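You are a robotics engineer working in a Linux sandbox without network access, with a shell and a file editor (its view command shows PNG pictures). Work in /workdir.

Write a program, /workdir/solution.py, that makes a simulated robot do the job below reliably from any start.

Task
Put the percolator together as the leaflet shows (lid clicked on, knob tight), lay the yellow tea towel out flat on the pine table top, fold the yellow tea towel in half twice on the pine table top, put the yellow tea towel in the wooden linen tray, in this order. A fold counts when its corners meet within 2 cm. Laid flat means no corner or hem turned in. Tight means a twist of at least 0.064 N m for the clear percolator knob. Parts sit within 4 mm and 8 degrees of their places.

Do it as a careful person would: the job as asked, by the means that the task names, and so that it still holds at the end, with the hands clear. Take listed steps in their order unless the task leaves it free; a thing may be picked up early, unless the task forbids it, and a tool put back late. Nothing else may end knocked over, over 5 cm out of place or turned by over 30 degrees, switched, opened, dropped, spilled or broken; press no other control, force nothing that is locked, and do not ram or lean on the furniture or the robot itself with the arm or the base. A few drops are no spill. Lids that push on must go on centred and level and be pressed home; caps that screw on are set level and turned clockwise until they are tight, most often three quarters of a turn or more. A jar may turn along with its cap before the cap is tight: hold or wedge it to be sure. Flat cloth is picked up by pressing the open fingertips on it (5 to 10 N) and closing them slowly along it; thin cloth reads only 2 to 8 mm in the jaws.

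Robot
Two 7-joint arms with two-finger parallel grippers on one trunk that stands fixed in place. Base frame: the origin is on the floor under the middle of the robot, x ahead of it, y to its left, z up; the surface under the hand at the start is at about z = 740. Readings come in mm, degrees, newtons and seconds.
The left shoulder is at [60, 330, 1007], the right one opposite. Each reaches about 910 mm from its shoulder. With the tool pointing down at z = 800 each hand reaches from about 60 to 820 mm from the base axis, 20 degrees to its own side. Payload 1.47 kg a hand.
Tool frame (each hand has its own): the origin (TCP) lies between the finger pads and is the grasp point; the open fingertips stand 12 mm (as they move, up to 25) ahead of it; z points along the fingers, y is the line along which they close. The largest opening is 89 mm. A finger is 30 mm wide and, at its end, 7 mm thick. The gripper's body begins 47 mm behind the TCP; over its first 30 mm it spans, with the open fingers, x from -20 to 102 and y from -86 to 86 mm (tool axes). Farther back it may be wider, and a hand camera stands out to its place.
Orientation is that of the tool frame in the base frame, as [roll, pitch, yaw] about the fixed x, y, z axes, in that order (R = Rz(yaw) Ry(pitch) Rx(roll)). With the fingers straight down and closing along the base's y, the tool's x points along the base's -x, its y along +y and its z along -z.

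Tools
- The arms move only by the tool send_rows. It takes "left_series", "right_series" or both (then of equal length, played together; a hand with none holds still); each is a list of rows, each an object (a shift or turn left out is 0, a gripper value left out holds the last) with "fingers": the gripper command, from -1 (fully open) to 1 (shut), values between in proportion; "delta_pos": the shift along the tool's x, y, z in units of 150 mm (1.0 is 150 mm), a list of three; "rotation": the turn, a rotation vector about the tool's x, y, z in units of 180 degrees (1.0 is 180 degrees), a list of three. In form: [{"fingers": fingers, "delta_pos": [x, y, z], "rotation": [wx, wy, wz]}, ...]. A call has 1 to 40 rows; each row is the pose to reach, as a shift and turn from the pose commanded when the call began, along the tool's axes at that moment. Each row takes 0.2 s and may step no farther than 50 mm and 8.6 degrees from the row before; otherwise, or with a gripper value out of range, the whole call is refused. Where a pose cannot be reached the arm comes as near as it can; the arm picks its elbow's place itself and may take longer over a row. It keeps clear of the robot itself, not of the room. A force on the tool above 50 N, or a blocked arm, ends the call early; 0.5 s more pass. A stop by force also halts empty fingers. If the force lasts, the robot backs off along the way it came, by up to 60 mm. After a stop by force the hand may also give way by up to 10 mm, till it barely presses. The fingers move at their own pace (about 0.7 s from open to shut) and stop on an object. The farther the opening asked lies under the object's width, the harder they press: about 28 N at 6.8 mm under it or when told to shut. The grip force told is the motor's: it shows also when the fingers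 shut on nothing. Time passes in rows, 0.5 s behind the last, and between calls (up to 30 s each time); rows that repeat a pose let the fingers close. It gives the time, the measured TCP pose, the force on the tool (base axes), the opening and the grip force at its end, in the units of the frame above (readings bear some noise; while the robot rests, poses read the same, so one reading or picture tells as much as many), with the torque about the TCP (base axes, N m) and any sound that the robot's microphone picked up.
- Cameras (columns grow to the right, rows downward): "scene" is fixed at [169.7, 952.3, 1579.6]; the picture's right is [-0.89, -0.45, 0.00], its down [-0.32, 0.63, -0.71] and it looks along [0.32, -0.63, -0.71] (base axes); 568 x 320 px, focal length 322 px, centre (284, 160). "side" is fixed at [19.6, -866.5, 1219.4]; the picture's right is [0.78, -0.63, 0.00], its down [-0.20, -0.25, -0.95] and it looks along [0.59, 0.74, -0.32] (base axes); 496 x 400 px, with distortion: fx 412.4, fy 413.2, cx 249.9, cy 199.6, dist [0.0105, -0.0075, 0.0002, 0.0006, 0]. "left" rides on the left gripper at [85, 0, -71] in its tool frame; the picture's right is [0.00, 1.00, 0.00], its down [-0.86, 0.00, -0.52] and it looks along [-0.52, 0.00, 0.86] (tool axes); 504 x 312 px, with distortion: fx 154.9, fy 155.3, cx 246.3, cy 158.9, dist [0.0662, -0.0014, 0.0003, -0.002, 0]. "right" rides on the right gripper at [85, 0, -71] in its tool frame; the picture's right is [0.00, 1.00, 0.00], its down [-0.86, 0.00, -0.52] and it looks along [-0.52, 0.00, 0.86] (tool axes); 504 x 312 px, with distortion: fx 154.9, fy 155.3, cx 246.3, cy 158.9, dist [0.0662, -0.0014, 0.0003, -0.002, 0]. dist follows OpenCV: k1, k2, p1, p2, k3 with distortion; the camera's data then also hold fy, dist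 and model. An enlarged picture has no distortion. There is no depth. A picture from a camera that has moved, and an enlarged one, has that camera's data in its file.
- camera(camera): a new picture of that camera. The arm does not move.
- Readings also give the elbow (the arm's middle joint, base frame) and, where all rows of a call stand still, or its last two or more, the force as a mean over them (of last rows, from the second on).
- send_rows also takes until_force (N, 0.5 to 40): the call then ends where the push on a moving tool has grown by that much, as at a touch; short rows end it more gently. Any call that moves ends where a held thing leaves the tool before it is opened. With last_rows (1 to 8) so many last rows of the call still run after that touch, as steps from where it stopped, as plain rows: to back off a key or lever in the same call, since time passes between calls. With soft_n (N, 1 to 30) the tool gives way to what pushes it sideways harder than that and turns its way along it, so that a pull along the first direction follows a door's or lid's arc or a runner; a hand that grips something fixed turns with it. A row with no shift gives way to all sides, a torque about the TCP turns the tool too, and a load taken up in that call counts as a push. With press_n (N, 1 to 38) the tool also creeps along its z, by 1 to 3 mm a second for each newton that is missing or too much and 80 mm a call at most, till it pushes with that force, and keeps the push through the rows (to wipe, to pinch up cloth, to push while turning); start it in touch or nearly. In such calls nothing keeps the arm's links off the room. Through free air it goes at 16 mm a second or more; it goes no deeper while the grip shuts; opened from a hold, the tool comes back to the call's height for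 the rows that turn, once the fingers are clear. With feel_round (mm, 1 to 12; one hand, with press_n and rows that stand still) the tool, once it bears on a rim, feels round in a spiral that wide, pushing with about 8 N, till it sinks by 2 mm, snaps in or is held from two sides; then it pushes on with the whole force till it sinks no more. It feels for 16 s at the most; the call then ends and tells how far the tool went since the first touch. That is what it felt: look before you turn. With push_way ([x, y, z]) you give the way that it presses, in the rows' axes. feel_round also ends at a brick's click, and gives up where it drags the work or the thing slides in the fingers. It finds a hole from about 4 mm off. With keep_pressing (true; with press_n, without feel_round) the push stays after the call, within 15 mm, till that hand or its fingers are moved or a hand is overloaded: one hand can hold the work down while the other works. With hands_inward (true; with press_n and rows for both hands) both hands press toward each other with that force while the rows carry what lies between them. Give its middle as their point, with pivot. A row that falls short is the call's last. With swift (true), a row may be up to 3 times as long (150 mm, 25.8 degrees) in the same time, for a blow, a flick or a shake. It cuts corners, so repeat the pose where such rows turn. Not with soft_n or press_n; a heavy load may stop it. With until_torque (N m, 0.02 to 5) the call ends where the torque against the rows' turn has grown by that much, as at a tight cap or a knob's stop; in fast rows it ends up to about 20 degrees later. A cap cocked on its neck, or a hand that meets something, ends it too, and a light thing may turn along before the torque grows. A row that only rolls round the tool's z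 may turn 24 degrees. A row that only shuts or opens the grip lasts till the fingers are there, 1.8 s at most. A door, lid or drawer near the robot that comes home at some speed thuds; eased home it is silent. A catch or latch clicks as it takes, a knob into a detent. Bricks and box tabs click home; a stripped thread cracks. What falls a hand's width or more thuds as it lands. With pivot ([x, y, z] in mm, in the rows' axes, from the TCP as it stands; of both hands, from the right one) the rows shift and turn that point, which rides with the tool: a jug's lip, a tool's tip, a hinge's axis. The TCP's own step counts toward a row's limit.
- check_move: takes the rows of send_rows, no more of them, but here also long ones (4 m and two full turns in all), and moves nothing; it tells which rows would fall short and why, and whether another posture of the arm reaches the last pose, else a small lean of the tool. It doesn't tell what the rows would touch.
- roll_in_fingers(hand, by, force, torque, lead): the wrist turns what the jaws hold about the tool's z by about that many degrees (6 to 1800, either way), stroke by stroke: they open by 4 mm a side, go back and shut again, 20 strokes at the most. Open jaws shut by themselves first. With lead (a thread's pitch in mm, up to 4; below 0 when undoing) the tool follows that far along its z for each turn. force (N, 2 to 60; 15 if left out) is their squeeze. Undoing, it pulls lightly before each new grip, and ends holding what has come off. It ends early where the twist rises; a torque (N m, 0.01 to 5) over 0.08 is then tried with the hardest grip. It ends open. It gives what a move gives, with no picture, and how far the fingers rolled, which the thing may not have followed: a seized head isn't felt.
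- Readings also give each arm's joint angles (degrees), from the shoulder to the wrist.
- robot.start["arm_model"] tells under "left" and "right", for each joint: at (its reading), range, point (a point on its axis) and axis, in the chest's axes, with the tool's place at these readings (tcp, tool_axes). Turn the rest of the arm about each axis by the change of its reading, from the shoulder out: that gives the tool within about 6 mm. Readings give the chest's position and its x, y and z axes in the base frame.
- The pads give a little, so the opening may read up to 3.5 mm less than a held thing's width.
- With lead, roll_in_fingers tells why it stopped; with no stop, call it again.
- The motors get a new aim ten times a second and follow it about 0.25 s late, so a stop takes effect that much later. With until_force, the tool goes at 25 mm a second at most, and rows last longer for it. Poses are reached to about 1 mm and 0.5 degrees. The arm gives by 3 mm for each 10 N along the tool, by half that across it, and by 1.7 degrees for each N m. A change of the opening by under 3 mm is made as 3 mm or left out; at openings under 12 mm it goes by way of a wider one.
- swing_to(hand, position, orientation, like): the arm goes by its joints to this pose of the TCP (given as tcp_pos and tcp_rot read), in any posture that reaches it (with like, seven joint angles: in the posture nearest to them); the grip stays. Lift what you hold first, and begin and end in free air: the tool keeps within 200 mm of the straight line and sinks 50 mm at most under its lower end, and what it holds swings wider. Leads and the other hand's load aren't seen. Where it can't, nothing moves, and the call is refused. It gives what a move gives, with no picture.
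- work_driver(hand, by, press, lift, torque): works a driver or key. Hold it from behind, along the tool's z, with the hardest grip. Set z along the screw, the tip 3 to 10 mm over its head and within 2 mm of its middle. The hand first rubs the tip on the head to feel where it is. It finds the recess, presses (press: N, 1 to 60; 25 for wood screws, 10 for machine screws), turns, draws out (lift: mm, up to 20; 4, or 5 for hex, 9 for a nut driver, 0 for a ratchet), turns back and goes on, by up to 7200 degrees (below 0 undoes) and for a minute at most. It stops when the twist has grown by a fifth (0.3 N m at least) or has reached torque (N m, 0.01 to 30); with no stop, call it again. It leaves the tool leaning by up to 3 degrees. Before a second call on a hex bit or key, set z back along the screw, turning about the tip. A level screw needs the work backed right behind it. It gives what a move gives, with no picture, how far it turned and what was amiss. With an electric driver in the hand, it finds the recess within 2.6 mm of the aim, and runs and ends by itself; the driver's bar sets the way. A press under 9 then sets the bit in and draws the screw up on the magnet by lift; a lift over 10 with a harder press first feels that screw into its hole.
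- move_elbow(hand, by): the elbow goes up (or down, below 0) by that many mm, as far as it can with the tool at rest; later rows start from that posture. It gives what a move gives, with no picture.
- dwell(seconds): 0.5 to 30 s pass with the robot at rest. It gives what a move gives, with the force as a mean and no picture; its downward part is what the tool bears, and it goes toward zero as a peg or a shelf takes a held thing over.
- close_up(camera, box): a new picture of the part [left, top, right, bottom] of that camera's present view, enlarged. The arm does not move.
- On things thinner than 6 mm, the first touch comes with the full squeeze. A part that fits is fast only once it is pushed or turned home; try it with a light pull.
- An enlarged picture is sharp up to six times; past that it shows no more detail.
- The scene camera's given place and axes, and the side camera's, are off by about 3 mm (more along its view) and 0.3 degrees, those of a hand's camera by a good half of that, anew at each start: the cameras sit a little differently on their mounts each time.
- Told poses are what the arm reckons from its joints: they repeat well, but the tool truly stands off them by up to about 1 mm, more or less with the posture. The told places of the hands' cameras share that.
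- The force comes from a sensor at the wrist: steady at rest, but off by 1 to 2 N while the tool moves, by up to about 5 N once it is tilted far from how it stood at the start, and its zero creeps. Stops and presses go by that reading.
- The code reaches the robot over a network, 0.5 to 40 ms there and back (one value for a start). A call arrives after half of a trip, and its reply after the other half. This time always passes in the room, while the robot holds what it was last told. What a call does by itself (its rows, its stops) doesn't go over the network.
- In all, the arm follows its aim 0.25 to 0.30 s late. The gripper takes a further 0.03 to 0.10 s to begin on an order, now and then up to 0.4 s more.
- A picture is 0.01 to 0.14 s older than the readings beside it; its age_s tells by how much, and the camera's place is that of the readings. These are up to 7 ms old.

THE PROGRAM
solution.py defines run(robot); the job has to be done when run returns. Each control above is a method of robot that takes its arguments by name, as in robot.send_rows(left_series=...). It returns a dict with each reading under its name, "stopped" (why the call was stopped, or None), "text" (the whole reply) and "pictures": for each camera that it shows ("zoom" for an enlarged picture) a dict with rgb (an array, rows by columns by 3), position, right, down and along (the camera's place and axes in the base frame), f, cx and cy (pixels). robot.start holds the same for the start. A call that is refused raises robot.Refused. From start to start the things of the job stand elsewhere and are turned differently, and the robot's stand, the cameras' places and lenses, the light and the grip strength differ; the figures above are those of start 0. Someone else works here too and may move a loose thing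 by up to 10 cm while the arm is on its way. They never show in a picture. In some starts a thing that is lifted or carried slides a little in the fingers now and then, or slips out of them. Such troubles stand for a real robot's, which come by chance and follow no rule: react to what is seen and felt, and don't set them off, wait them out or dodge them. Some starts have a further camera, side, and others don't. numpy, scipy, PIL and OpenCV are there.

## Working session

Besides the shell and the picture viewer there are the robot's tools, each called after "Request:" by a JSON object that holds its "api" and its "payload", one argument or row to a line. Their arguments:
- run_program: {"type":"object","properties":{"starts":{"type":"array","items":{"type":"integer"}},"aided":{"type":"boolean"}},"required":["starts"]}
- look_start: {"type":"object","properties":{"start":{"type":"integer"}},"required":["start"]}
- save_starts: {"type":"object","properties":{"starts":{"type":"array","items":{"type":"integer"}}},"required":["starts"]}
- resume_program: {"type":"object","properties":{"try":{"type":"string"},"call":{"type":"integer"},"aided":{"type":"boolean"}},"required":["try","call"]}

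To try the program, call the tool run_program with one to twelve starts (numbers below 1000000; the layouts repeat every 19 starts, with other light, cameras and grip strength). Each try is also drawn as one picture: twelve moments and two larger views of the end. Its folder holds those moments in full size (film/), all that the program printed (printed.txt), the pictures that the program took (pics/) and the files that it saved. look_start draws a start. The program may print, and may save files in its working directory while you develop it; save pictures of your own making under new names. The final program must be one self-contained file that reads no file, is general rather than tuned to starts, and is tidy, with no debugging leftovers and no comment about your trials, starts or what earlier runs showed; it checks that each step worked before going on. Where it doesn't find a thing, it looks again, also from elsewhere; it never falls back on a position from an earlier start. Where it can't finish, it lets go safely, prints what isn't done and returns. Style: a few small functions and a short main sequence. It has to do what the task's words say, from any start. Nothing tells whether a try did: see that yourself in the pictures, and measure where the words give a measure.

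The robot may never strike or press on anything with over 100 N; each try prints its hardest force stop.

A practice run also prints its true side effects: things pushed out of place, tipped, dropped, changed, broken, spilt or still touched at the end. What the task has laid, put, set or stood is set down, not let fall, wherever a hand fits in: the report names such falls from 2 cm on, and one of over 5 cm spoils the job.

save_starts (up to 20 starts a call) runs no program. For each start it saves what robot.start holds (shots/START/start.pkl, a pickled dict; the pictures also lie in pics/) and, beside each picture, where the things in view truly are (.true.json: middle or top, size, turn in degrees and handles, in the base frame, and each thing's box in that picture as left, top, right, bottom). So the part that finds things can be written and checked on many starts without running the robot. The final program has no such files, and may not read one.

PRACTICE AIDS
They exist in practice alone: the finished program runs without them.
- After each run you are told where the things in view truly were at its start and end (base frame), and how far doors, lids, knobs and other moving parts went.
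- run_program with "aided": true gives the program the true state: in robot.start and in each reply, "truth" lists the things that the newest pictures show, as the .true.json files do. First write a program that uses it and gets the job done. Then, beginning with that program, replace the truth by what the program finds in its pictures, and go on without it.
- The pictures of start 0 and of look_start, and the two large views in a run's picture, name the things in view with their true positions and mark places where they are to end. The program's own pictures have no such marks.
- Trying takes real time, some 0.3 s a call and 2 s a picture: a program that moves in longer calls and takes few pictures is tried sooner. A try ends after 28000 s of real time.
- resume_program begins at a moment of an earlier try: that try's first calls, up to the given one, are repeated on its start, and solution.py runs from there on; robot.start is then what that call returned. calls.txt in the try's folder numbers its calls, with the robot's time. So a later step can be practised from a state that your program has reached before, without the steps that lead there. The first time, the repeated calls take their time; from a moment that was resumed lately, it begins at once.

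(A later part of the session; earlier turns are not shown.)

Request:
{"api": "run_program", "payload": {
  "starts": [38,39,40,41,42,44,45,46,47,48,51,55],
  "aided": true
}}

```text
start 38: the program ran to its end; ended at 2658 s after 1484 calls; force stops 1, the hardest at 50 N; side effects: linen box was pushed out of place; picture: runs/085_start38/film.png
truly, at the start (base frame, mm): percolator pot middle [642.0, 453.0, 802.0], turned -110.0 degrees; pump stem middle [478.0, 328.0, 808.0], turned -87.0 degrees; grounds basket middle [470.0, 421.0, 764.0], turned -87.0 degrees; spreader plate middle [367.0, 337.0, 750.0], turned -87.0 degrees; percolator lid middle [365.0, 462.0, 756.0], turned -87.0 degrees; clear percolator knob middle [468.0, 510.0, 758.0], turned -87.0 degrees; yellow tea towel middle [495.0, 66.0, 764.0], its own corners [[411.0, -12.0, 741.0], [472.0, 118.0, 741.0], [432.0, 136.0, 741.0], [576.0, -43.0, 741.0]], 21% lying open; pine table top top [670.0, 98.0, 740.0], turned 90.0 degrees; linen box top [506.0, -154.0, 746.0], turned -92.0 degrees; draining tray middle [415.0, 415.0, 746.0], turned -87.0 degrees; wooden linen tray middle [506.0, -154.0, 762.0], turned -92.0 degrees; percolator leaflet middle [770.0, 98.0, 873.0], turned -90.0 degrees
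truly, at the end (base frame, mm): percolator pot middle [642.0, 453.0, 802.0], turned -110.0 degrees; pump stem middle [478.0, 328.0, 808.0], turned -87.0 degrees; grounds basket middle [470.0, 421.0, 764.0], turned -87.0 degrees; spreader plate middle [367.0, 337.0, 750.0], turned -87.0 degrees; percolator lid middle [365.0, 462.0, 756.0], turned -87.0 degrees; clear percolator knob middle [468.0, 510.0, 758.0], turned -87.0 degrees; yellow tea towel middle [428.0, 8.0, 745.0], its own corners [[341.0, 109.0, 748.0], [365.0, 120.0, 744.0], [380.0, 130.0, 742.0], [347.0, 103.0, 741.0]], 28% lying open; pine table top top [670.0, 98.0, 740.0], turned 90.0 degrees; linen box top [439.0, -451.0, 746.0], turned -89.0 degrees; wooden linen tray middle [439.0, -451.0, 762.0], turned -89.0 degrees; draining tray middle [415.0, 415.0, 746.0], turned -87.0 degrees; ginger tin middle [435.0, -635.0, 778.0], turned -95.0 degrees; nutmeg tin middle [515.0, -635.0, 778.0], turned -84.0 degrees; paprika tin middle [440.0, -730.0, 778.0], turned -86.0 degrees
Stopped: the towel's corners would not meet. Not done: fold it twice; put it in the linen tray; slide that tray back to its place.

start 39: the program ran to its end; ended at 1608 s after 901 calls; force stops 0; side effects: none; picture: runs/085_start39/film.png
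truly, at the start (base frame, mm): percolator pot middle [595.0, 433.0, 802.0], turned -15.0 degrees; pump stem middle [396.0, 312.0, 808.0], turned -94.0 degrees; grounds basket middle [398.0, 405.0, 764.0], turned -94.0 degrees; spreader plate middle [287.0, 333.0, 750.0], turned -94.0 degrees; percolator lid middle [298.0, 458.0, 756.0], turned -94.0 degrees; clear percolator knob middle [407.0, 493.0, 758.0], turned -94.0 degrees; yellow tea towel middle [445.0, 68.0, 768.0], its own corners [[354.0, 24.0, 741.0], [444.0, 117.0, 741.0], [386.0, 158.0, 741.0], [504.0, -56.0, 741.0]], 21% lying open; pine table top top [620.0, 98.0, 740.0], turned 90.0 degrees; linen box top [448.0, -255.0, 746.0], turned -82.0 degrees; percolator leaflet middle [660.0, 111.0, 873.0], turned -95.0 degrees; wooden linen tray middle [448.0, -255.0, 762.0], turned -82.0 degrees; draining tray middle [343.0, 405.0, 746.0], turned -94.0 degrees
truly, at the end (base frame, mm): percolator pot middle [595.0, 433.0, 802.0], turned -15.0 degrees; pump stem middle [396.0, 312.0, 808.0], turned -94.0 degrees; grounds basket middle [398.0, 405.0, 764.0], turned -94.0 degrees; spreader plate middle [287.0, 333.0, 750.0], turned -94.0 degrees; percolator lid middle [298.0, 458.0, 756.0], turned -94.0 degrees; clear percolator knob middle [407.0, 493.0, 758.0], turned -94.0 degrees; yellow tea towel middle [454.0, -260.0, 749.0], its own corners [[543.0, -166.0, 759.0], [533.0, -156.0, 759.0], [533.0, -150.0, 747.0], [536.0, -168.0, 764.0]], 27% lying open; pine table top top [620.0, 98.0, 740.0], turned 90.0 degrees; linen box top [445.0, -255.0, 746.0], turned -82.0 degrees; draining tray middle [343.0, 405.0, 746.0], turned -94.0 degrees; ginger tin middle [385.0, -635.0, 778.0], turned -95.0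 degrees; nutmeg tin middle [465.0, -635.0, 778.0], turned -84.0 degrees; wooden linen tray middle [445.0, -255.0, 762.0], turned -82.0 degrees; paprika tin middle [390.0, -730.0, 778.0], turned -86.0 degrees; moving label middle [605.0, -615.0, 815.0], turned -90.0 degrees; oregano tin middle [470.0, -730.0, 778.0], turned -93.0 degrees

start 40: the program ran to its end; ended at 1462 s after 779 calls; force stops 0; side effects: none; picture: runs/085_start40/film.png
truly, at the start (base frame, mm): percolator pot middle [570.0, 303.0, 802.0], turned 85.0 degrees; pump stem middle [438.0, 139.0, 808.0], turned -85.0 degrees; grounds basket middle [427.0, 232.0, 764.0], turned -85.0 degrees; spreader plate middle [327.0, 146.0, 750.0], turned -85.0 degrees; percolator lid middle [321.0, 271.0, 756.0], turned -85.0 degrees; clear percolator knob middle [423.0, 321.0, 758.0], turned -85.0 degrees; yellow tea towel middle [436.0, -98.0, 770.0], its own corners [[349.0, -154.0, 741.0], [428.0, -42.0, 741.0], [373.0, -4.0, 741.0], [545.0, -186.0, 781.0]], 19% lying open; pine table top top [620.0, -52.0, 740.0], turned 90.0 degrees; linen box top [427.0, -305.0, 746.0], turned -66.0 degrees; draining tray middle [373.0, 224.0, 746.0], turned -85.0 degrees; wooden linen tray middle [427.0, -305.0, 762.0], turned -66.0 degrees
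truly, at the end (base frame, mm): percolator pot middle [570.0, 303.0, 802.0], turned 85.0 degrees; pump stem middle [438.0, 139.0, 808.0], turned -85.0 degrees; grounds basket middle [427.0, 232.0, 764.0], turned -85.0 degrees; spreader plate middle [327.0, 146.0, 750.0], turned -85.0 degrees; percolator lid middle [321.0, 271.0, 756.0], turned -85.0 degrees; clear percolator knob middle [423.0, 321.0, 758.0], turned -85.0 degrees; yellow tea towel middle [433.0, -311.0, 750.0], its own corners [[496.0, -194.0, 749.0], [489.0, -193.0, 749.0], [487.0, -191.0, 753.0], [492.0, -198.0, 747.0]], 27% lying open; pine table top top [620.0, -52.0, 740.0], turned 90.0 degrees; linen box top [424.0, -305.0, 746.0], turned -66.0 degrees; wooden linen tray middle [424.0, -305.0, 762.0], turned -66.0 degrees; draining tray middle [373.0, 224.0, 746.0], turned -85.0 degrees; nylon bearing ring middle [555.0, 605.0, 744.0], turned -90.0 degrees; swivel spout middle [650.0, 505.0, 792.0], turned -90.0 degrees

start 41: the program ran to its end; ended at 3982 s after 2159 calls; force stops 1, the hardest at 50 N; side effects: none; picture: runs/085_start41/film.png
truly, at the start (base frame, mm): percolator pot middle [641.0, 379.0, 802.0], turned 130.0 degrees; pump stem middle [479.0, 237.0, 808.0], turned -80.0 degrees; grounds basket middle [460.0, 328.0, 764.0], turned -80.0 degrees; spreader plate middle [368.0, 232.0, 750.0], turned -80.0 degrees; percolator lid middle [350.0, 356.0, 756.0], turned -80.0 degrees; clear percolator knob middle [447.0, 416.0, 758.0], turned -80.0 degrees; yellow tea towel middle [508.0, -11.0, 766.0], its own corners [[423.0, -80.0, 741.0], [499.0, 40.0, 741.0], [454.0, 68.0, 761.0], [606.0, -94.0, 741.0]], 20% lying open; pine table top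 top [670.0, -2.0, 740.0], turned 90.0 degrees; linen box top [453.0, -306.0, 746.0], turned -97.0 degrees; wooden linen tray middle [453.0, -306.0, 762.0], turned -97.0 degrees; draining tray middle [406.0, 315.0, 746.0], turned -80.0 degrees
truly, at the end (base frame, mm): percolator pot middle [641.0, 379.0, 802.0], turned 130.0 degrees; pump stem middle [479.0, 237.0, 808.0], turned -80.0 degrees; grounds basket middle [460.0, 328.0, 764.0], turned -80.0 degrees; spreader plate middle [368.0, 232.0, 750.0], turned -80.0 degrees; percolator lid middle [350.0, 356.0, 756.0], turned -80.0 degrees; clear percolator knob middle [447.0, 416.0, 758.0], turned -80.0 degrees; yellow tea towel middle [453.0, -322.0, 751.0], its own corners [[564.0, -252.0, 750.0], [557.0, -258.0, 763.0], [549.0, -249.0, 755.0], [563.0, -255.0, 751.0]], 26% lying open; pine table top top [670.0, -2.0, 740.0], turned 90.0 degrees; linen box top [455.0, -309.0, 746.0], turned -96.0 degrees; draining tray middle [406.0, 315.0, 746.0], turned -80.0 degrees; wooden linen tray middle [455.0, -309.0, 762.0], turned -96.0 degrees; ginger tin middle [435.0, -735.0, 778.0], turned -95.0 degrees

start 42: the program ran to its end; ended at 2974 s after 1649 calls; force stops 1, the hardest at 50 N; side effects: none; picture: runs/085_start42/film.png
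truly, at the start (base frame, mm): percolator pot middle [597.0, 314.0, 802.0], turned -53.0 degrees; pump stem middle [441.0, 218.0, 808.0], turned -92.0 degrees; grounds basket middle [442.0, 311.0, 764.0], turned -92.0 degrees; spreader plate middle [332.0, 238.0, 750.0], turned -92.0 degrees; percolator lid middle [341.0, 362.0, 756.0], turned -92.0 degrees; clear percolator knob middle [448.0, 400.0, 758.0], turned -92.0 degrees; yellow tea towel middle [431.0, -59.0, 765.0], its own corners [[345.0, -129.0, 741.0], [420.0, 2.0, 741.0], [378.0, 32.0, 744.0], [528.0, -143.0, 741.0]], 20% lying open; pine table top top [670.0, -2.0, 740.0], turned 90.0 degrees; linen box top [485.0, -324.0, 746.0], turned -85.0 degrees; draining tray middle [387.0, 311.0, 746.0], turned -92.0 degrees; wooden linen tray middle [485.0, -324.0, 762.0], turned -85.0 degrees
truly, at the end (base frame, mm): percolator pot middle [597.0, 314.0, 802.0], turned -53.0 degrees; pump stem middle [441.0, 218.0, 808.0], turned -92.0 degrees; grounds basket middle [442.0, 311.0, 764.0], turned -92.0 degrees; spreader plate middle [332.0, 238.0, 750.0], turned -92.0 degrees; percolator lid middle [341.0, 362.0, 756.0], turned -92.0 degrees; clear percolator knob middle [448.0, 400.0, 758.0], turned -92.0 degrees; yellow tea towel middle [479.0, -336.0, 750.0], its own corners [[582.0, -253.0, 761.0], [569.0, -249.0, 747.0], [577.0, -250.0, 747.0], [580.0, -254.0, 758.0]], 26% lying open; pine table top top [670.0, -2.0, 740.0], turned 90.0 degrees; linen box top [481.0, -323.0, 746.0], turned -85.0 degrees; draining tray middle [387.0, 311.0, 746.0], turned -92.0 degrees; wooden linen tray middle [481.0, -323.0, 762.0], turned -85.0 degrees; ginger tin middle [435.0, -735.0, 778.0], turned -95.0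 degrees

start 44: the program ran to its end; ended at 904 s after 502 calls; force stops 1, the hardest at 50 N; side effects: none; picture: runs/085_start44/film.png
truly, at the start (base frame, mm): percolator pot middle [582.0, 331.0, 802.0], turned 137.0 degrees; pump stem middle [402.0, 176.0, 808.0], turned -89.0 degrees; grounds basket middle [398.0, 269.0, 764.0], turned -89.0 degrees; spreader plate middle [291.0, 189.0, 750.0], turned -89.0 degrees; percolator lid middle [294.0, 315.0, 756.0], turned -89.0 degrees; clear percolator knob middle [400.0, 358.0, 758.0], turned -89.0 degrees; yellow tea towel middle [452.0, -98.0, 767.0], its own corners [[369.0, -162.0, 741.0], [423.0, -44.0, 741.0], [389.0, -30.0, 741.0], [539.0, -188.0, 741.0]], 20% lying open; pine table top top [620.0, -52.0, 740.0], turned 90.0 degrees; linen box top [396.0, -347.0, 746.0], turned -86.0 degrees; draining tray middle [343.0, 265.0, 746.0], turned -89.0 degrees; percolator leaflet middle [687.0, -56.0, 873.0], turned -92.0 degrees; wooden linen tray middle [396.0, -347.0, 762.0], turned -86.0 degrees
truly, at the end (base frame, mm): percolator pot middle [582.0, 331.0, 802.0], turned 137.0 degrees; pump stem middle [402.0, 176.0, 808.0], turned -89.0 degrees; grounds basket middle [398.0, 269.0, 764.0], turned -89.0 degrees; spreader plate middle [291.0, 189.0, 750.0], turned -89.0 degrees; percolator lid middle [294.0, 315.0, 756.0], turned -89.0 degrees; clear percolator knob middle [400.0, 358.0, 758.0], turned -89.0 degrees; yellow tea towel middle [402.0, -360.0, 749.0], its own corners [[506.0, -277.0, 752.0], [497.0, -273.0, 748.0], [501.0, -274.0, 747.0], [495.0, -276.0, 753.0]], 26% lying open; pine table top top [620.0, -52.0, 740.0], turned 90.0 degrees; linen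 box top [394.0, -348.0, 746.0], turned -86.0 degrees; wooden linen tray middle [394.0, -348.0, 762.0], turned -86.0 degrees; draining tray middle [343.0, 265.0, 746.0], turned -89.0 degrees; nylon bearing ring middle [555.0, 605.0, 744.0], turned -90.0 degrees; swivel spout middle [650.0, 505.0, 792.0], turned -90.0 degrees

start 45: the program ran to its end; ended at 1148 s after 774 calls; force stops 0; side effects: linen box was pushed out of place; picture: runs/085_start45/film.png
truly, at the start (base frame, mm): percolator pot middle [583.0, 285.0, 802.0], turned 156.0 degrees; pump stem middle [394.0, 192.0, 808.0], turned -94.0 degrees; grounds basket middle [398.0, 285.0, 764.0], turned -94.0 degrees; spreader plate middle [286.0, 215.0, 750.0], turned -94.0 degrees; percolator lid middle [299.0, 340.0, 756.0], turned -94.0 degrees; clear percolator knob middle [408.0, 374.0, 758.0], turned -94.0 degrees; yellow tea towel middle [450.0, -7.0, 768.0], its own corners [[366.0, -70.0, 741.0], [448.0, 29.0, 741.0], [395.0, 70.0, 741.0], [527.0, -123.0, 741.0]], 20% lying open; pine table top top [620.0, -2.0, 740.0], turned 90.0 degrees; linen box top [400.0, -338.0, 746.0], turned -98.0 degrees; draining tray middle [343.0, 286.0, 746.0], turned -94.0 degrees; wooden linen tray middle [400.0, -338.0, 762.0], turned -98.0 degrees; percolator leaflet middle [697.0, -20.0, 873.0], turned -93.0 degrees; swivel spout middle [650.0, 555.0, 792.0], turned -90.0 degrees; spout rest middle [653.0, 555.0, 763.0], turned -90.0 degrees
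truly, at the end (base frame, mm): percolator pot middle [583.0, 285.0, 802.0], turned 156.0 degrees; pump stem middle [394.0, 192.0, 808.0], turned -94.0 degrees; grounds basket middle [398.0, 285.0, 764.0], turned -94.0 degrees; spreader plate middle [286.0, 215.0, 750.0], turned -94.0 degrees; percolator lid middle [299.0, 340.0, 756.0], turned -94.0 degrees; clear percolator knob middle [408.0, 374.0, 758.0], turned -94.0 degrees; yellow tea towel middle [416.0, -156.0, 742.0], its own corners [[569.0, -225.0, 741.0], [586.0, 47.0, 746.0], [251.0, 49.0, 748.0], [240.0, -290.0, 741.0]], 84% lying open; pine table top top [620.0, -2.0, 740.0], turned 90.0 degrees; linen box top [393.0, -558.0, 746.0], turned -90.0 degrees; wooden linen tray middle [393.0, -558.0, 762.0], turned -90.0 degrees; draining tray middle [343.0, 286.0, 746.0], turned -94.0 degrees; ginger tin middle [385.0, -735.0, 778.0], turned -95.0 degrees; nutmeg tin middle [465.0, -735.0, 778.0], turned -84.0 degrees; swivel spout middle [650.0, 555.0, 792.0], turned -90.0 degrees
Stopped: the towel would not lie flat. Not done: lay the towel flat; fold it twice; put it in the linen tray; slide that tray back to its place.

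start 46: the program ran to its end; ended at 893 s after 485 calls; force stops 1, the hardest at 50 N; side effects: none; picture: runs/085_start46/film.png
truly, at the start (base frame, mm): percolator pot middle [560.0, 366.0, 802.0], turned 5.0 degrees; pump stem middle [394.0, 219.0, 808.0], turned -92.0 degrees; grounds basket middle [395.0, 312.0, 764.0], turned -92.0 degrees; spreader plate middle [285.0, 238.0, 750.0], turned -92.0 degrees; percolator lid middle [294.0, 363.0, 756.0], turned -92.0 degrees; clear percolator knob middle [402.0, 400.0, 758.0], turned -92.0 degrees; yellow tea towel middle [485.0, 4.0, 765.0], its own corners [[389.0, -63.0, 741.0], [478.0, 45.0, 741.0], [429.0, 83.0, 741.0], [545.0, -135.0, 741.0]], 23% lying open; pine table top top [620.0, -2.0, 740.0], turned 90.0 degrees; linen box top [447.0, -363.0, 746.0], turned -91.0 degrees; draining tray middle [340.0, 311.0, 746.0], turned -92.0 degrees; percolator leaflet middle [690.0, -3.0, 873.0], turned -86.0 degrees; wooden linen tray middle [447.0, -363.0, 762.0], turned -91.0 degrees
truly, at the end (base frame, mm): percolator pot middle [560.0, 366.0, 802.0], turned 5.0 degrees; pump stem middle [394.0, 219.0, 808.0], turned -92.0 degrees; grounds basket middle [395.0, 312.0, 764.0], turned -92.0 degrees; spreader plate middle [285.0, 238.0, 750.0], turned -92.0 degrees; percolator lid middle [294.0, 363.0, 756.0], turned -92.0 degrees; clear percolator knob middle [402.0, 400.0, 758.0], turned -92.0 degrees; yellow tea towel middle [450.0, -378.0, 749.0], its own corners [[564.0, -311.0, 753.0], [555.0, -299.0, 748.0], [554.0, -297.0, 747.0], [550.0, -312.0, 766.0]], 27% lying open; pine table top top [620.0, -2.0, 740.0], turned 90.0 degrees; linen box top [444.0, -364.0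, 746.0], turned -91.0 degrees; wooden linen tray middle [444.0, -364.0, 762.0], turned -91.0 degrees; draining tray middle [340.0, 311.0, 746.0], turned -92.0 degrees; ginger tin middle [385.0, -735.0, 778.0], turned -95.0 degrees; nutmeg tin middle [465.0, -735.0, 778.0], turned -84.0 degrees; swivel spout middle [650.0, 555.0, 792.0], turned -90.0 degrees

start 47: the program ran to its end; ended at 2773 s after 1541 calls; force stops 0; side effects: none; picture: runs/085_start47/film.png
truly, at the start (base frame, mm): percolator pot middle [585.0, 344.0, 802.0], turned 6.0 degrees; pump stem middle [401.0, 196.0, 808.0], turned -99.0 degrees; grounds basket middle [413.0, 288.0, 764.0], turned -99.0 degrees; spreader plate middle [295.0, 228.0, 750.0], turned -99.0 degrees; percolator lid middle [319.0, 351.0, 756.0], turned -99.0 degrees; clear percolator knob middle [431.0, 376.0, 758.0], turned -99.0 degrees; yellow tea towel middle [461.0, 15.0, 769.0], its own corners [[373.0, -44.0, 741.0], [462.0, 75.0, 741.0], [404.0, 115.0, 743.0], [535.0, -89.0, 741.0]], 20% lying open; pine table top top [620.0, -2.0, 740.0], turned 90.0 degrees; linen box top [409.0, -358.0, 746.0], turned -88.0 degrees; draining tray middle [359.0, 294.0, 746.0], turned -99.0 degrees; percolator leaflet middle [676.0, 32.0, 873.0], turned -93.0 degrees; wooden linen tray middle [409.0, -358.0, 762.0], turned -88.0 degrees
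truly, at the end (base frame, mm): percolator pot middle [585.0, 344.0, 802.0], turned 6.0 degrees; pump stem middle [401.0, 196.0, 808.0], turned -99.0 degrees; grounds basket middle [413.0, 288.0, 764.0], turned -99.0 degrees; spreader plate middle [295.0, 228.0, 750.0], turned -99.0 degrees; percolator lid middle [319.0, 351.0, 756.0], turned -99.0 degrees; clear percolator knob middle [431.0, 376.0, 758.0], turned -99.0 degrees; yellow tea towel middle [416.0, -371.0, 750.0], its own corners [[516.0, -284.0, 751.0], [509.0, -282.0, 753.0], [509.0, -278.0, 755.0], [511.0, -285.0, 749.0]], 26% lying open; pine table top top [620.0, -2.0, 740.0], turned 90.0 degrees; linen box top [411.0, -360.0, 746.0], turned -88.0 degrees; wooden linen tray middle [411.0, -360.0, 762.0], turned -88.0 degrees; draining tray middle [359.0, 294.0, 746.0], turned -99.0 degrees; ginger tin middle [385.0, -735.0, 778.0], turned -95.0 degrees; nutmeg tin middle [465.0, -735.0, 778.0], turned -84.0 degrees; swivel spout middle [650.0, 555.0, 792.0], turned -90.0 degrees

start 48: the program ran to its end; ended at 3905 s after 2148 calls; force stops 1, the hardest at 50 N; side effects: none; picture: runs/085_start48/film.png
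truly, at the start (base frame, mm): percolator pot middle [586.0, 320.0, 802.0], turned -130.0 degrees; pump stem middle [397.0, 204.0, 808.0], turned -96.0 degrees; grounds basket middle [404.0, 297.0, 764.0], turned -96.0 degrees; spreader plate middle [289.0, 231.0, 750.0], turned -96.0 degrees; percolator lid middle [307.0, 355.0, 756.0], turned -96.0 degrees; clear percolator knob middle [417.0, 385.0, 758.0], turned -96.0 degrees; yellow tea towel middle [428.0, -73.0, 770.0], its own corners [[344.0, -139.0, 741.0], [419.0, -15.0, 741.0], [374.0, 5.0, 741.0], [510.0, -164.0, 741.0]], 19% lying open; pine table top top [620.0, -2.0, 740.0], turned 90.0 degrees; linen box top [379.0, -332.0, 746.0], turned -85.0 degrees; percolator leaflet middle [700.0, -25.0, 873.0], turned -92.0 degrees; wooden linen tray middle [379.0, -332.0, 762.0], turned -85.0 degrees; draining tray middle [349.0, 300.0, 746.0], turned -96.0 degrees
truly, at the end (base frame, mm): percolator pot middle [586.0, 320.0, 802.0], turned -130.0 degrees; pump stem middle [397.0, 204.0, 808.0], turned -96.0 degrees; grounds basket middle [404.0, 297.0, 764.0], turned -96.0 degrees; spreader plate middle [289.0, 231.0, 750.0], turned -96.0 degrees; percolator lid middle [307.0, 355.0, 756.0], turned -96.0 degrees; clear percolator knob middle [417.0, 385.0, 758.0], turned -96.0 degrees; yellow tea towel middle [375.0, -342.0, 750.0], its own corners [[467.0, -249.0, 759.0], [466.0, -254.0, 747.0], [473.0, -253.0, 748.0], [464.0, -251.0, 751.0]], 26% lying open; pine table top top [620.0, -2.0, 740.0], turned 90.0 degrees; linen box top [374.0, -334.0, 746.0], turned -85.0 degrees; wooden linen tray middle [374.0, -334.0, 762.0], turned -85.0 degrees; draining tray middle [349.0, 300.0, 746.0],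 turned -96.0 degrees; ginger tin middle [385.0, -735.0, 778.0], turned -95.0 degrees; nutmeg tin middle [465.0, -735.0, 778.0], turned -84.0 degrees; swivel spout middle [650.0, 555.0, 792.0], turned -90.0 degrees

start 51: the program ran to its end; ended at 2104 s after 1130 calls; force stops 2, the hardest at 50 N; side effects: none; picture: runs/085_start51/film.png
truly, at the start (base frame, mm): percolator pot middle [539.0, 284.0, 802.0], turned 103.0 degrees; pump stem middle [396.0, 270.0, 808.0], turned -95.0 degrees; grounds basket middle [401.0, 363.0, 764.0], turned -95.0 degrees; spreader plate middle [288.0, 294.0, 750.0], turned -95.0 degrees; percolator lid middle [302.0, 418.0, 756.0], turned -95.0 degrees; clear percolator knob middle [412.0, 451.0, 758.0], turned -95.0 degrees; yellow tea towel middle [446.0, 49.0, 768.0], its own corners [[354.0, -13.0, 741.0], [435.0, 108.0, 741.0], [387.0, 149.0, 741.0], [505.0, -71.0, 741.0]], 21% lying open; pine table top top [620.0, 48.0, 740.0], turned 90.0 degrees; linen box top [421.0, -290.0, 746.0], turned -97.0 degrees; draining tray middle [346.0, 364.0, 746.0], turned -95.0 degrees; wooden linen tray middle [421.0, -290.0, 762.0], turned -97.0 degrees; percolator leaflet middle [720.0, 48.0, 873.0], turned -90.0 degrees
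truly, at the end (base frame, mm): percolator pot middle [539.0, 284.0, 802.0], turned 103.0 degrees; pump stem middle [396.0, 270.0, 808.0], turned -95.0 degrees; grounds basket middle [401.0, 363.0, 764.0], turned -95.0 degrees; spreader plate middle [288.0, 294.0, 750.0], turned -95.0 degrees; percolator lid middle [302.0, 418.0, 756.0], turned -95.0 degrees; clear percolator knob middle [412.0, 451.0, 758.0], turned -95.0 degrees; yellow tea towel middle [424.0, -306.0, 750.0], its own corners [[538.0, -243.0, 753.0], [538.0, -244.0, 751.0], [536.0, -238.0, 747.0], [534.0, -237.0, 754.0]], 26% lying open; pine table top top [620.0, 48.0, 740.0], turned 90.0 degrees; linen box top [420.0, -289.0, 746.0], turned -97.0 degrees; draining tray middle [346.0, 364.0, 746.0], turned -95.0 degrees; wooden linen tray middle [420.0, -289.0, 762.0], turned -97.0 degrees; ginger tin middle [385.0, -686.0, 778.0], turned -95.0 degrees; nutmeg tin middle [465.0, -685.0, 778.0], turned -84.0 degrees; moving label middle [605.0, -665.0, 815.0], turned -90.0 degrees

start 55: the program ran to its end; ended at 650 s after 340 calls; force stops 0; side effects: none; picture: runs/085_start55/film.png
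truly, at the start (base frame, mm): percolator pot middle [551.0, 424.0, 802.0], turned -40.0 degrees; pump stem middle [396.0, 290.0, 808.0], turned -89.0 degrees; grounds basket middle [392.0, 383.0, 764.0], turned -89.0 degrees; spreader plate middle [286.0, 304.0, 750.0], turned -89.0 degrees; percolator lid middle [289.0, 429.0, 756.0], turned -89.0 degrees; clear percolator knob middle [395.0, 472.0, 758.0], turned -89.0 degrees; yellow tea towel middle [483.0, 61.0, 767.0], its own corners [[384.0, 19.0, 741.0], [481.0, 116.0, 741.0], [457.0, 159.0, 759.0], [541.0, -46.0, 741.0]], 22% lying open; pine table top top [620.0, 48.0, 740.0], turned 90.0 degrees; linen box top [386.0, -236.0, 746.0], turned -96.0 degrees; percolator leaflet middle [696.0, 46.0, 873.0], turned -93.0 degrees; wooden linen tray middle [386.0, -236.0, 762.0], turned -96.0 degrees; nylon bearing ring middle [555.0, 705.0, 744.0], turned -90.0 degrees
truly, at the end (base frame, mm): percolator pot middle [551.0, 424.0, 802.0], turned -40.0 degrees; pump stem middle [396.0, 290.0, 808.0], turned -89.0 degrees; grounds basket middle [392.0, 383.0, 764.0], turned -89.0 degrees; spreader plate middle [286.0, 304.0, 750.0], turned -89.0 degrees; percolator lid middle [289.0, 429.0, 756.0], turned -89.0 degrees; clear percolator knob middle [395.0, 472.0, 758.0], turned -89.0 degrees; yellow tea towel middle [395.0, -245.0, 752.0], its own corners [[511.0, -180.0, 748.0], [502.0, -177.0, 748.0], [506.0, -179.0, 747.0], [505.0, -173.0, 759.0]], 25% lying open; pine table top top [620.0, 48.0, 740.0], turned 90.0 degrees; linen box top [392.0, -239.0, 746.0], turned -96.0 degrees; draining tray middle [338.0, 380.0, 746.0], turned -89.0 degrees; ginger tin middle [385.0, -685.0, 778.0], turned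 -95.0 degrees; wooden linen tray middle [392.0, -239.0, 762.0], turned -96.0 degrees; nutmeg tin middle [465.0, -685.0, 778.0], turned -84.0 degrees; moving label middle [605.0, -665.0, 815.0], turned -90.0 degrees
```

```bash
cd /workdir; ./ev3.py 085
```

```text
38: 21 36 T 55 89 100 [335/430/337/436 z9,2,0 -> 335/430/335/437 z6,1,0 1.0] 100 half4 50 patted<19 xy19 z4> 30 29 29 !do not meet 21 T !s 23 32 T 67 100 [324/432/328/420 z15,13,2 -> 319/433/329/420 z14,11,2 0.99] 100 half28 49 (16,15,17) (15,11,12) patted<38 xy38 z1> (17,11,12) (16,11,13) (15,12,12) !do not meet 31 T !s 47 T 54 57 40 T 45 77 98 [323/425/332/429 z7,0,0 STOP send_rows t 1402.2 l  stopped in row 3 (right hand): the force on the tool passed its STOP send_rows t 1402.2 r  stopped in row 3 (right hand): the force on the tool passed its -> 323/426/331/429 z5,0,0 0.98] 98 half36 54 (14,6,7) (15,6,6) patted<44 xy44 z2> (15,5,5) (15,4,4) (15,4,5) !do not meet 60 T 56 74 98 98 [328/420/323/432 z12,10,4 -> 330/421/326/432 z8,8,2 0.98] 98 half37 54 (14,7,6) (15,4,5) patted<45 xy45 z5> (14,3,4) (15,4,5) (15,3,3) !do not meet 38 T 46 !in the hand 46 !in the hand 47 38 46 T 56 74 85 99 [335/421/337/435 z5,2,0 -> 332/423/334/436 z8,5,0 0.99] 99 half16 50 (20,20,28) (19,19,27) (19,20,27) (18,19,26) !do not meet
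39: 21 45 T 55 97 99 99 99 90 52 T 56 89 88 52 T 55 76 85 99 98 97 98 98 98 89 88 88 99 99 [331/416/313/425 z24,13,7 -> 334/409/314/429 z18,9,7 1.0] 99 half34 50 patted<13 xy9 z12> (15,6,8) (15,7,8) (14,7,9) home<24 xy18 z17> DONE 1608
40: 15 45 T 53 64 !is too slight 64 79 99 101 [327/435/332/434 z15,7,5 -> 329/435/332/434 z10,5,4 1.0] 101 half4 50 patted<11 xy10 z5> (16,11,17) (15,11,17) (13,11,17) (18,12,17) !do not meet 23 T !s 28 T 55 72 75 100 [325/435/333/427 z15,6,0 -> 327/434/333/428 z12,2,0 0.99] 100 half3 50 patted<10 xy9 z5> home<10 xy9 z6> DONE 1462
41: 20 42 T 57 85 100 [328/425/326/427 z14,13,7 -> 329/424/324/427 z10,10,4 0.99] 99 half20 50 patted<14 xy12 z14> (3,8,12) (17,9,11) (15,8,13) (14,9,12) (15,9,12) !do not meet 11 T !s 15 17 T !s 19 37 T 35 40 T 62 94 89 98 90 101 [328/432/335/433 z12,3,0 STOP send_rows t 1225.6 l  stopped in row 3 (right hand): the force on the tool passed its STOP send_rows t 1225.6 r  stopped in row 3 (right hand): the force on the tool passed its -> 327/431/333/434 z11,2,0 1.0] 100 half4 50 patted<9 xy7 z8> 28 (48,39,51) 28 28 (44,36,49) !do not meet 18 T !s 22 37 T 54 66 !in the hand 65 40 T 57 87 98 99 99 100 [325/430/324/437 z16,6,0 -> 322/432/325/436 z13,3,0 1.0] 100 half5 49 patted<16 xy11 z16> 28 29 28 !do not meet 35 T !s 30 34 T 50 !in the hand 49 54 !be carried on 22 41 T 55 56 37 T 51 90 90 34 T 55 69 75 90 90 82 78 32 T 49 81 78 94 96 [329/417/323/421 z15,9,1 -> 325/422/329/420 z10,5,0 0.96] 96 half9 48 (6,8,12) patted<18 xy16 z13> home<16 xy15 z13> DONE 3982
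42: 19 36 T 50 83 99 [323/438/328/417 z19,12,2 -> 316/438/329/417 z12,8,0 1.0] 99 half6 50 patted<33 xy33 z13> (13,13,16) STOP send_rows t 567.1 l  stopped in row 3 (right hand): the force on the tool passed its  STOP send_rows t 567.1 r  stopped in row 3 (right hand): the force on the tool passed its  (13,11,14) (13,10,13) (13,11,15) !do not meet !was not found 19 12 T !s 14 17 T !s 17 23 T !s 23 T !s 35 T 55 81 99 98 [335/433/326/418 z12,0,0 -> 334/433/330/420 z3,2,0 0.99] 98 half24 48 (10,11,14) (11,12,13) patted<51 xy51 z1> (12,12,13) (12,12,14) (12,12,13) !do not meet !is too slight 17 T !s 16 23 T !s 23 32 T 52 T 41 69 78 91 98 [320/430/318/416 z18,18,12 -> 317/431/322/413 z12,12,8 0.98] 98 half10 50 patted<20 xy14 z17> (6,9,11) (8,7,12) (8,8,12) (8,7,11) (8,8,13) !do not meet 12 T !s 21 28 T !s 28 38 T 33 58 !is too slight 58 87 100 [331/428/336/436 z10,0,0 -> 332/427/336/436 z7,0,0 1.0] 100 half6 50 patted<13 xy8 z11> (6,12,5) (6,10,5) home<19 xy13 z14> DONE 2973
44: 20 32 T 53 76 84 84 80 78 86 101 99 [332/436/322/416 z13,0,0 STOP send_rows t 561.2 l  stopped in row 3 (right hand): the force on the tool passed its  STOP send_rows t 561.2 r  stopped in row 3 (right hand): the force on the tool passed its  -> 334/436/324/419 z11,0,0 0.99] 99 half7 52 patted<15 xy15 z4> (8,6,10) (7,7,11) home<11 xy11 z6> DONE 904
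45: 19 36 T 54 75 52 T 57 84 85 86 !of the fingers 87 !of the fingers 87 !of the fingers 86 !of the fingers 86 !of the fingers 87 !of the fingers 86 !of the fingers 86 !of the fingers 86 !of the fingers 87 !of the fingers 86 !of the fingers 87 !of the fingers 86 !of the fingers 87 !of the fingers 86 !of the fingers 87 !of the fingers 87 !of the fingers 87 !of the fingers 86 !of the fingers 86 !of the fingers 86 !of the fingers 87 !of the fingers 86 !of the fingers 86 !of the fingers
46: 44 T STOP send_rows t 152.7 l  stopped in row 11 (left hand): the force on the tool passed its  STOP send_rows t 152.7 r  stopped in row 11 (left hand): the force on the tool passed its  56 73 47 T 56 79 92 83 90 101 [317/434/332/429 z19,11,2 -> 317/433/334/424 z13,7,2 1.0] 101 half5 50 patted<17 xy10 z16> (7,6,10) home<24 xy17 z19> DONE 893
47: 20 T !s 32 T 54 78 99 [332/419/332/433 z6,6,0 -> 331/421/333/434 z3,3,0 0.99] 99 half5 50 (6,6,10) (10,8,13) patted<16 xy16 z2> (8,9,14) (9,9,14) (8,9,14) !do not meet 17 T !s 19 44 T 54 88 95 !of the fingers 95 !of the fingers 95 !of the fingers 95 !of the fingers 95 !of the fingers 95 !of the fingers 95 !of the fingers 95 99 [332/419/330/433 z11,5,5 !of the fingers -> 329/424/333/433 z7,7,5 0.98] 99 [329/424/333/433 z7,7,5 STOP swing_to t 1149.6 l  stopped (right hand): the arm was blocked (arm near the robot's  STOP swing_to t 1149.6 r  stopped (right hand): the arm was blocked (arm near the robot's  -> 328/425/333/433 z7,7,5 0.98] 99 half5 50 (22,13,15) (17,7,8) patted<24 xy23 z13> (19,6,8) (18,6,7) (18,6,8) !do not meet T !s 22 58 T 54 70 34 T 56 65 !in the hand 63 68 37 T 54 60 45 T 53 66 !in the hand 65 60 !in the hand 59 40 T 51 72 90 95 97 [333/434/301/418 z5,0,0 -> 332/433/300/413 z4,0,0 0.97] 97 half7 51 patted<12 xy11 z6> home<10 xy9 z6>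 DONE 2772
48: 19 20 T !s 40 T 43 51 !is too slight 50 33 T !s 30 T !s 17 T !s 17 47 T 62 74 75 73 70 50 T 58 100 [332/421/332/432 z12,5,4 -> 331/424/333/433 z11,4,4 0.99] 99 half7 51 (12,9,13) patted<14 xy14 z2> (13,8,13) (13,10,16) (13,10,15) !do not meet !in the hand 15 T !s 14 !was not found 14 3 T !s 14 12 T !s 15 8 T !s 12 11 T !s 18 23 T !s 32 T 37 90 99 [318/432/330/414 z18,8,7 STOP send_rows t 1780.0 l  stopped in row 3 (right hand): the force on the tool passed its STOP send_rows t 1780.0 r  stopped in row 3 (right hand): the force on the tool passed its -> 313/432/330/412 z12,6,5 0.98] 99 half9 52 (8,10,14) (11,11,16) patted<27 xy20 z20> (11,13,17) (11,13,17) (11,12,17) !do not meet !in the hand 18 17 T !s 19 33 T 46 28 T 37 88 87 50 T 57 80 77 84 81 77 83 91 82 83 95 99 [328/418/327/432 z13,12,0 -> 332/420/329/433 z7,0,0 0.99] 99 half11 52 (15,8,5) (14,9,4) patted<24 xy24 z6> (17,8,6) (17,7,6) (17,7,5) !do not meet 29 T 50 44 T 56 42 44 T 56 76 97 [319/414/325/431 z15,12,12 -> 329/407/328/432 z9,9,0 0.98] 97 half12 52 patted<12 xy11 z6> home<13 xy9 z12> DONE 3905
51: 22 !in the hand 23 36 T 56 44 32 T 56 86 84 43 T 48 54 44 T 57 68 65 40 T 57 81 99 [329/431/324/411 z17,11,2 STOP send_rows t 925.2 l  stopped in row 4 (right hand): the force on the tool passed its  STOP send_rows t 925.2 r  stopped in row 4 (right hand): the force on the tool passed its  -> 328/431/320/422 z13,2,0 0.98] 99 half13 51 patted<10 xy10 z5> (31,35,38) 28 (34,34,39) (39,40,48) !do not meet 13 T !s 17 23 T !s 28 T 53 73 80 92 89 85 99 [332/425/309/417 z19,15,4 STOP send_rows t 1760.5 l  stopped in row 3 (right hand): the force on the tool passed its STOP send_rows t 1760.5 r  stopped in row 3 (right hand): the force on the tool passed its -> 331/430/320/423 z11,10,4 0.97] 99 half10 52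 patted<9 xy9 z5> home<8 xy8 z7> DONE 2104
55: 22 41 T 61 83 100 [324/435/324/431 z16,15,2 -> 327/434/330/433 z11,7,2 0.99] 100 half4 50 patted<15 xy10 z13> home<14 xy9 z12> DONE 649
```

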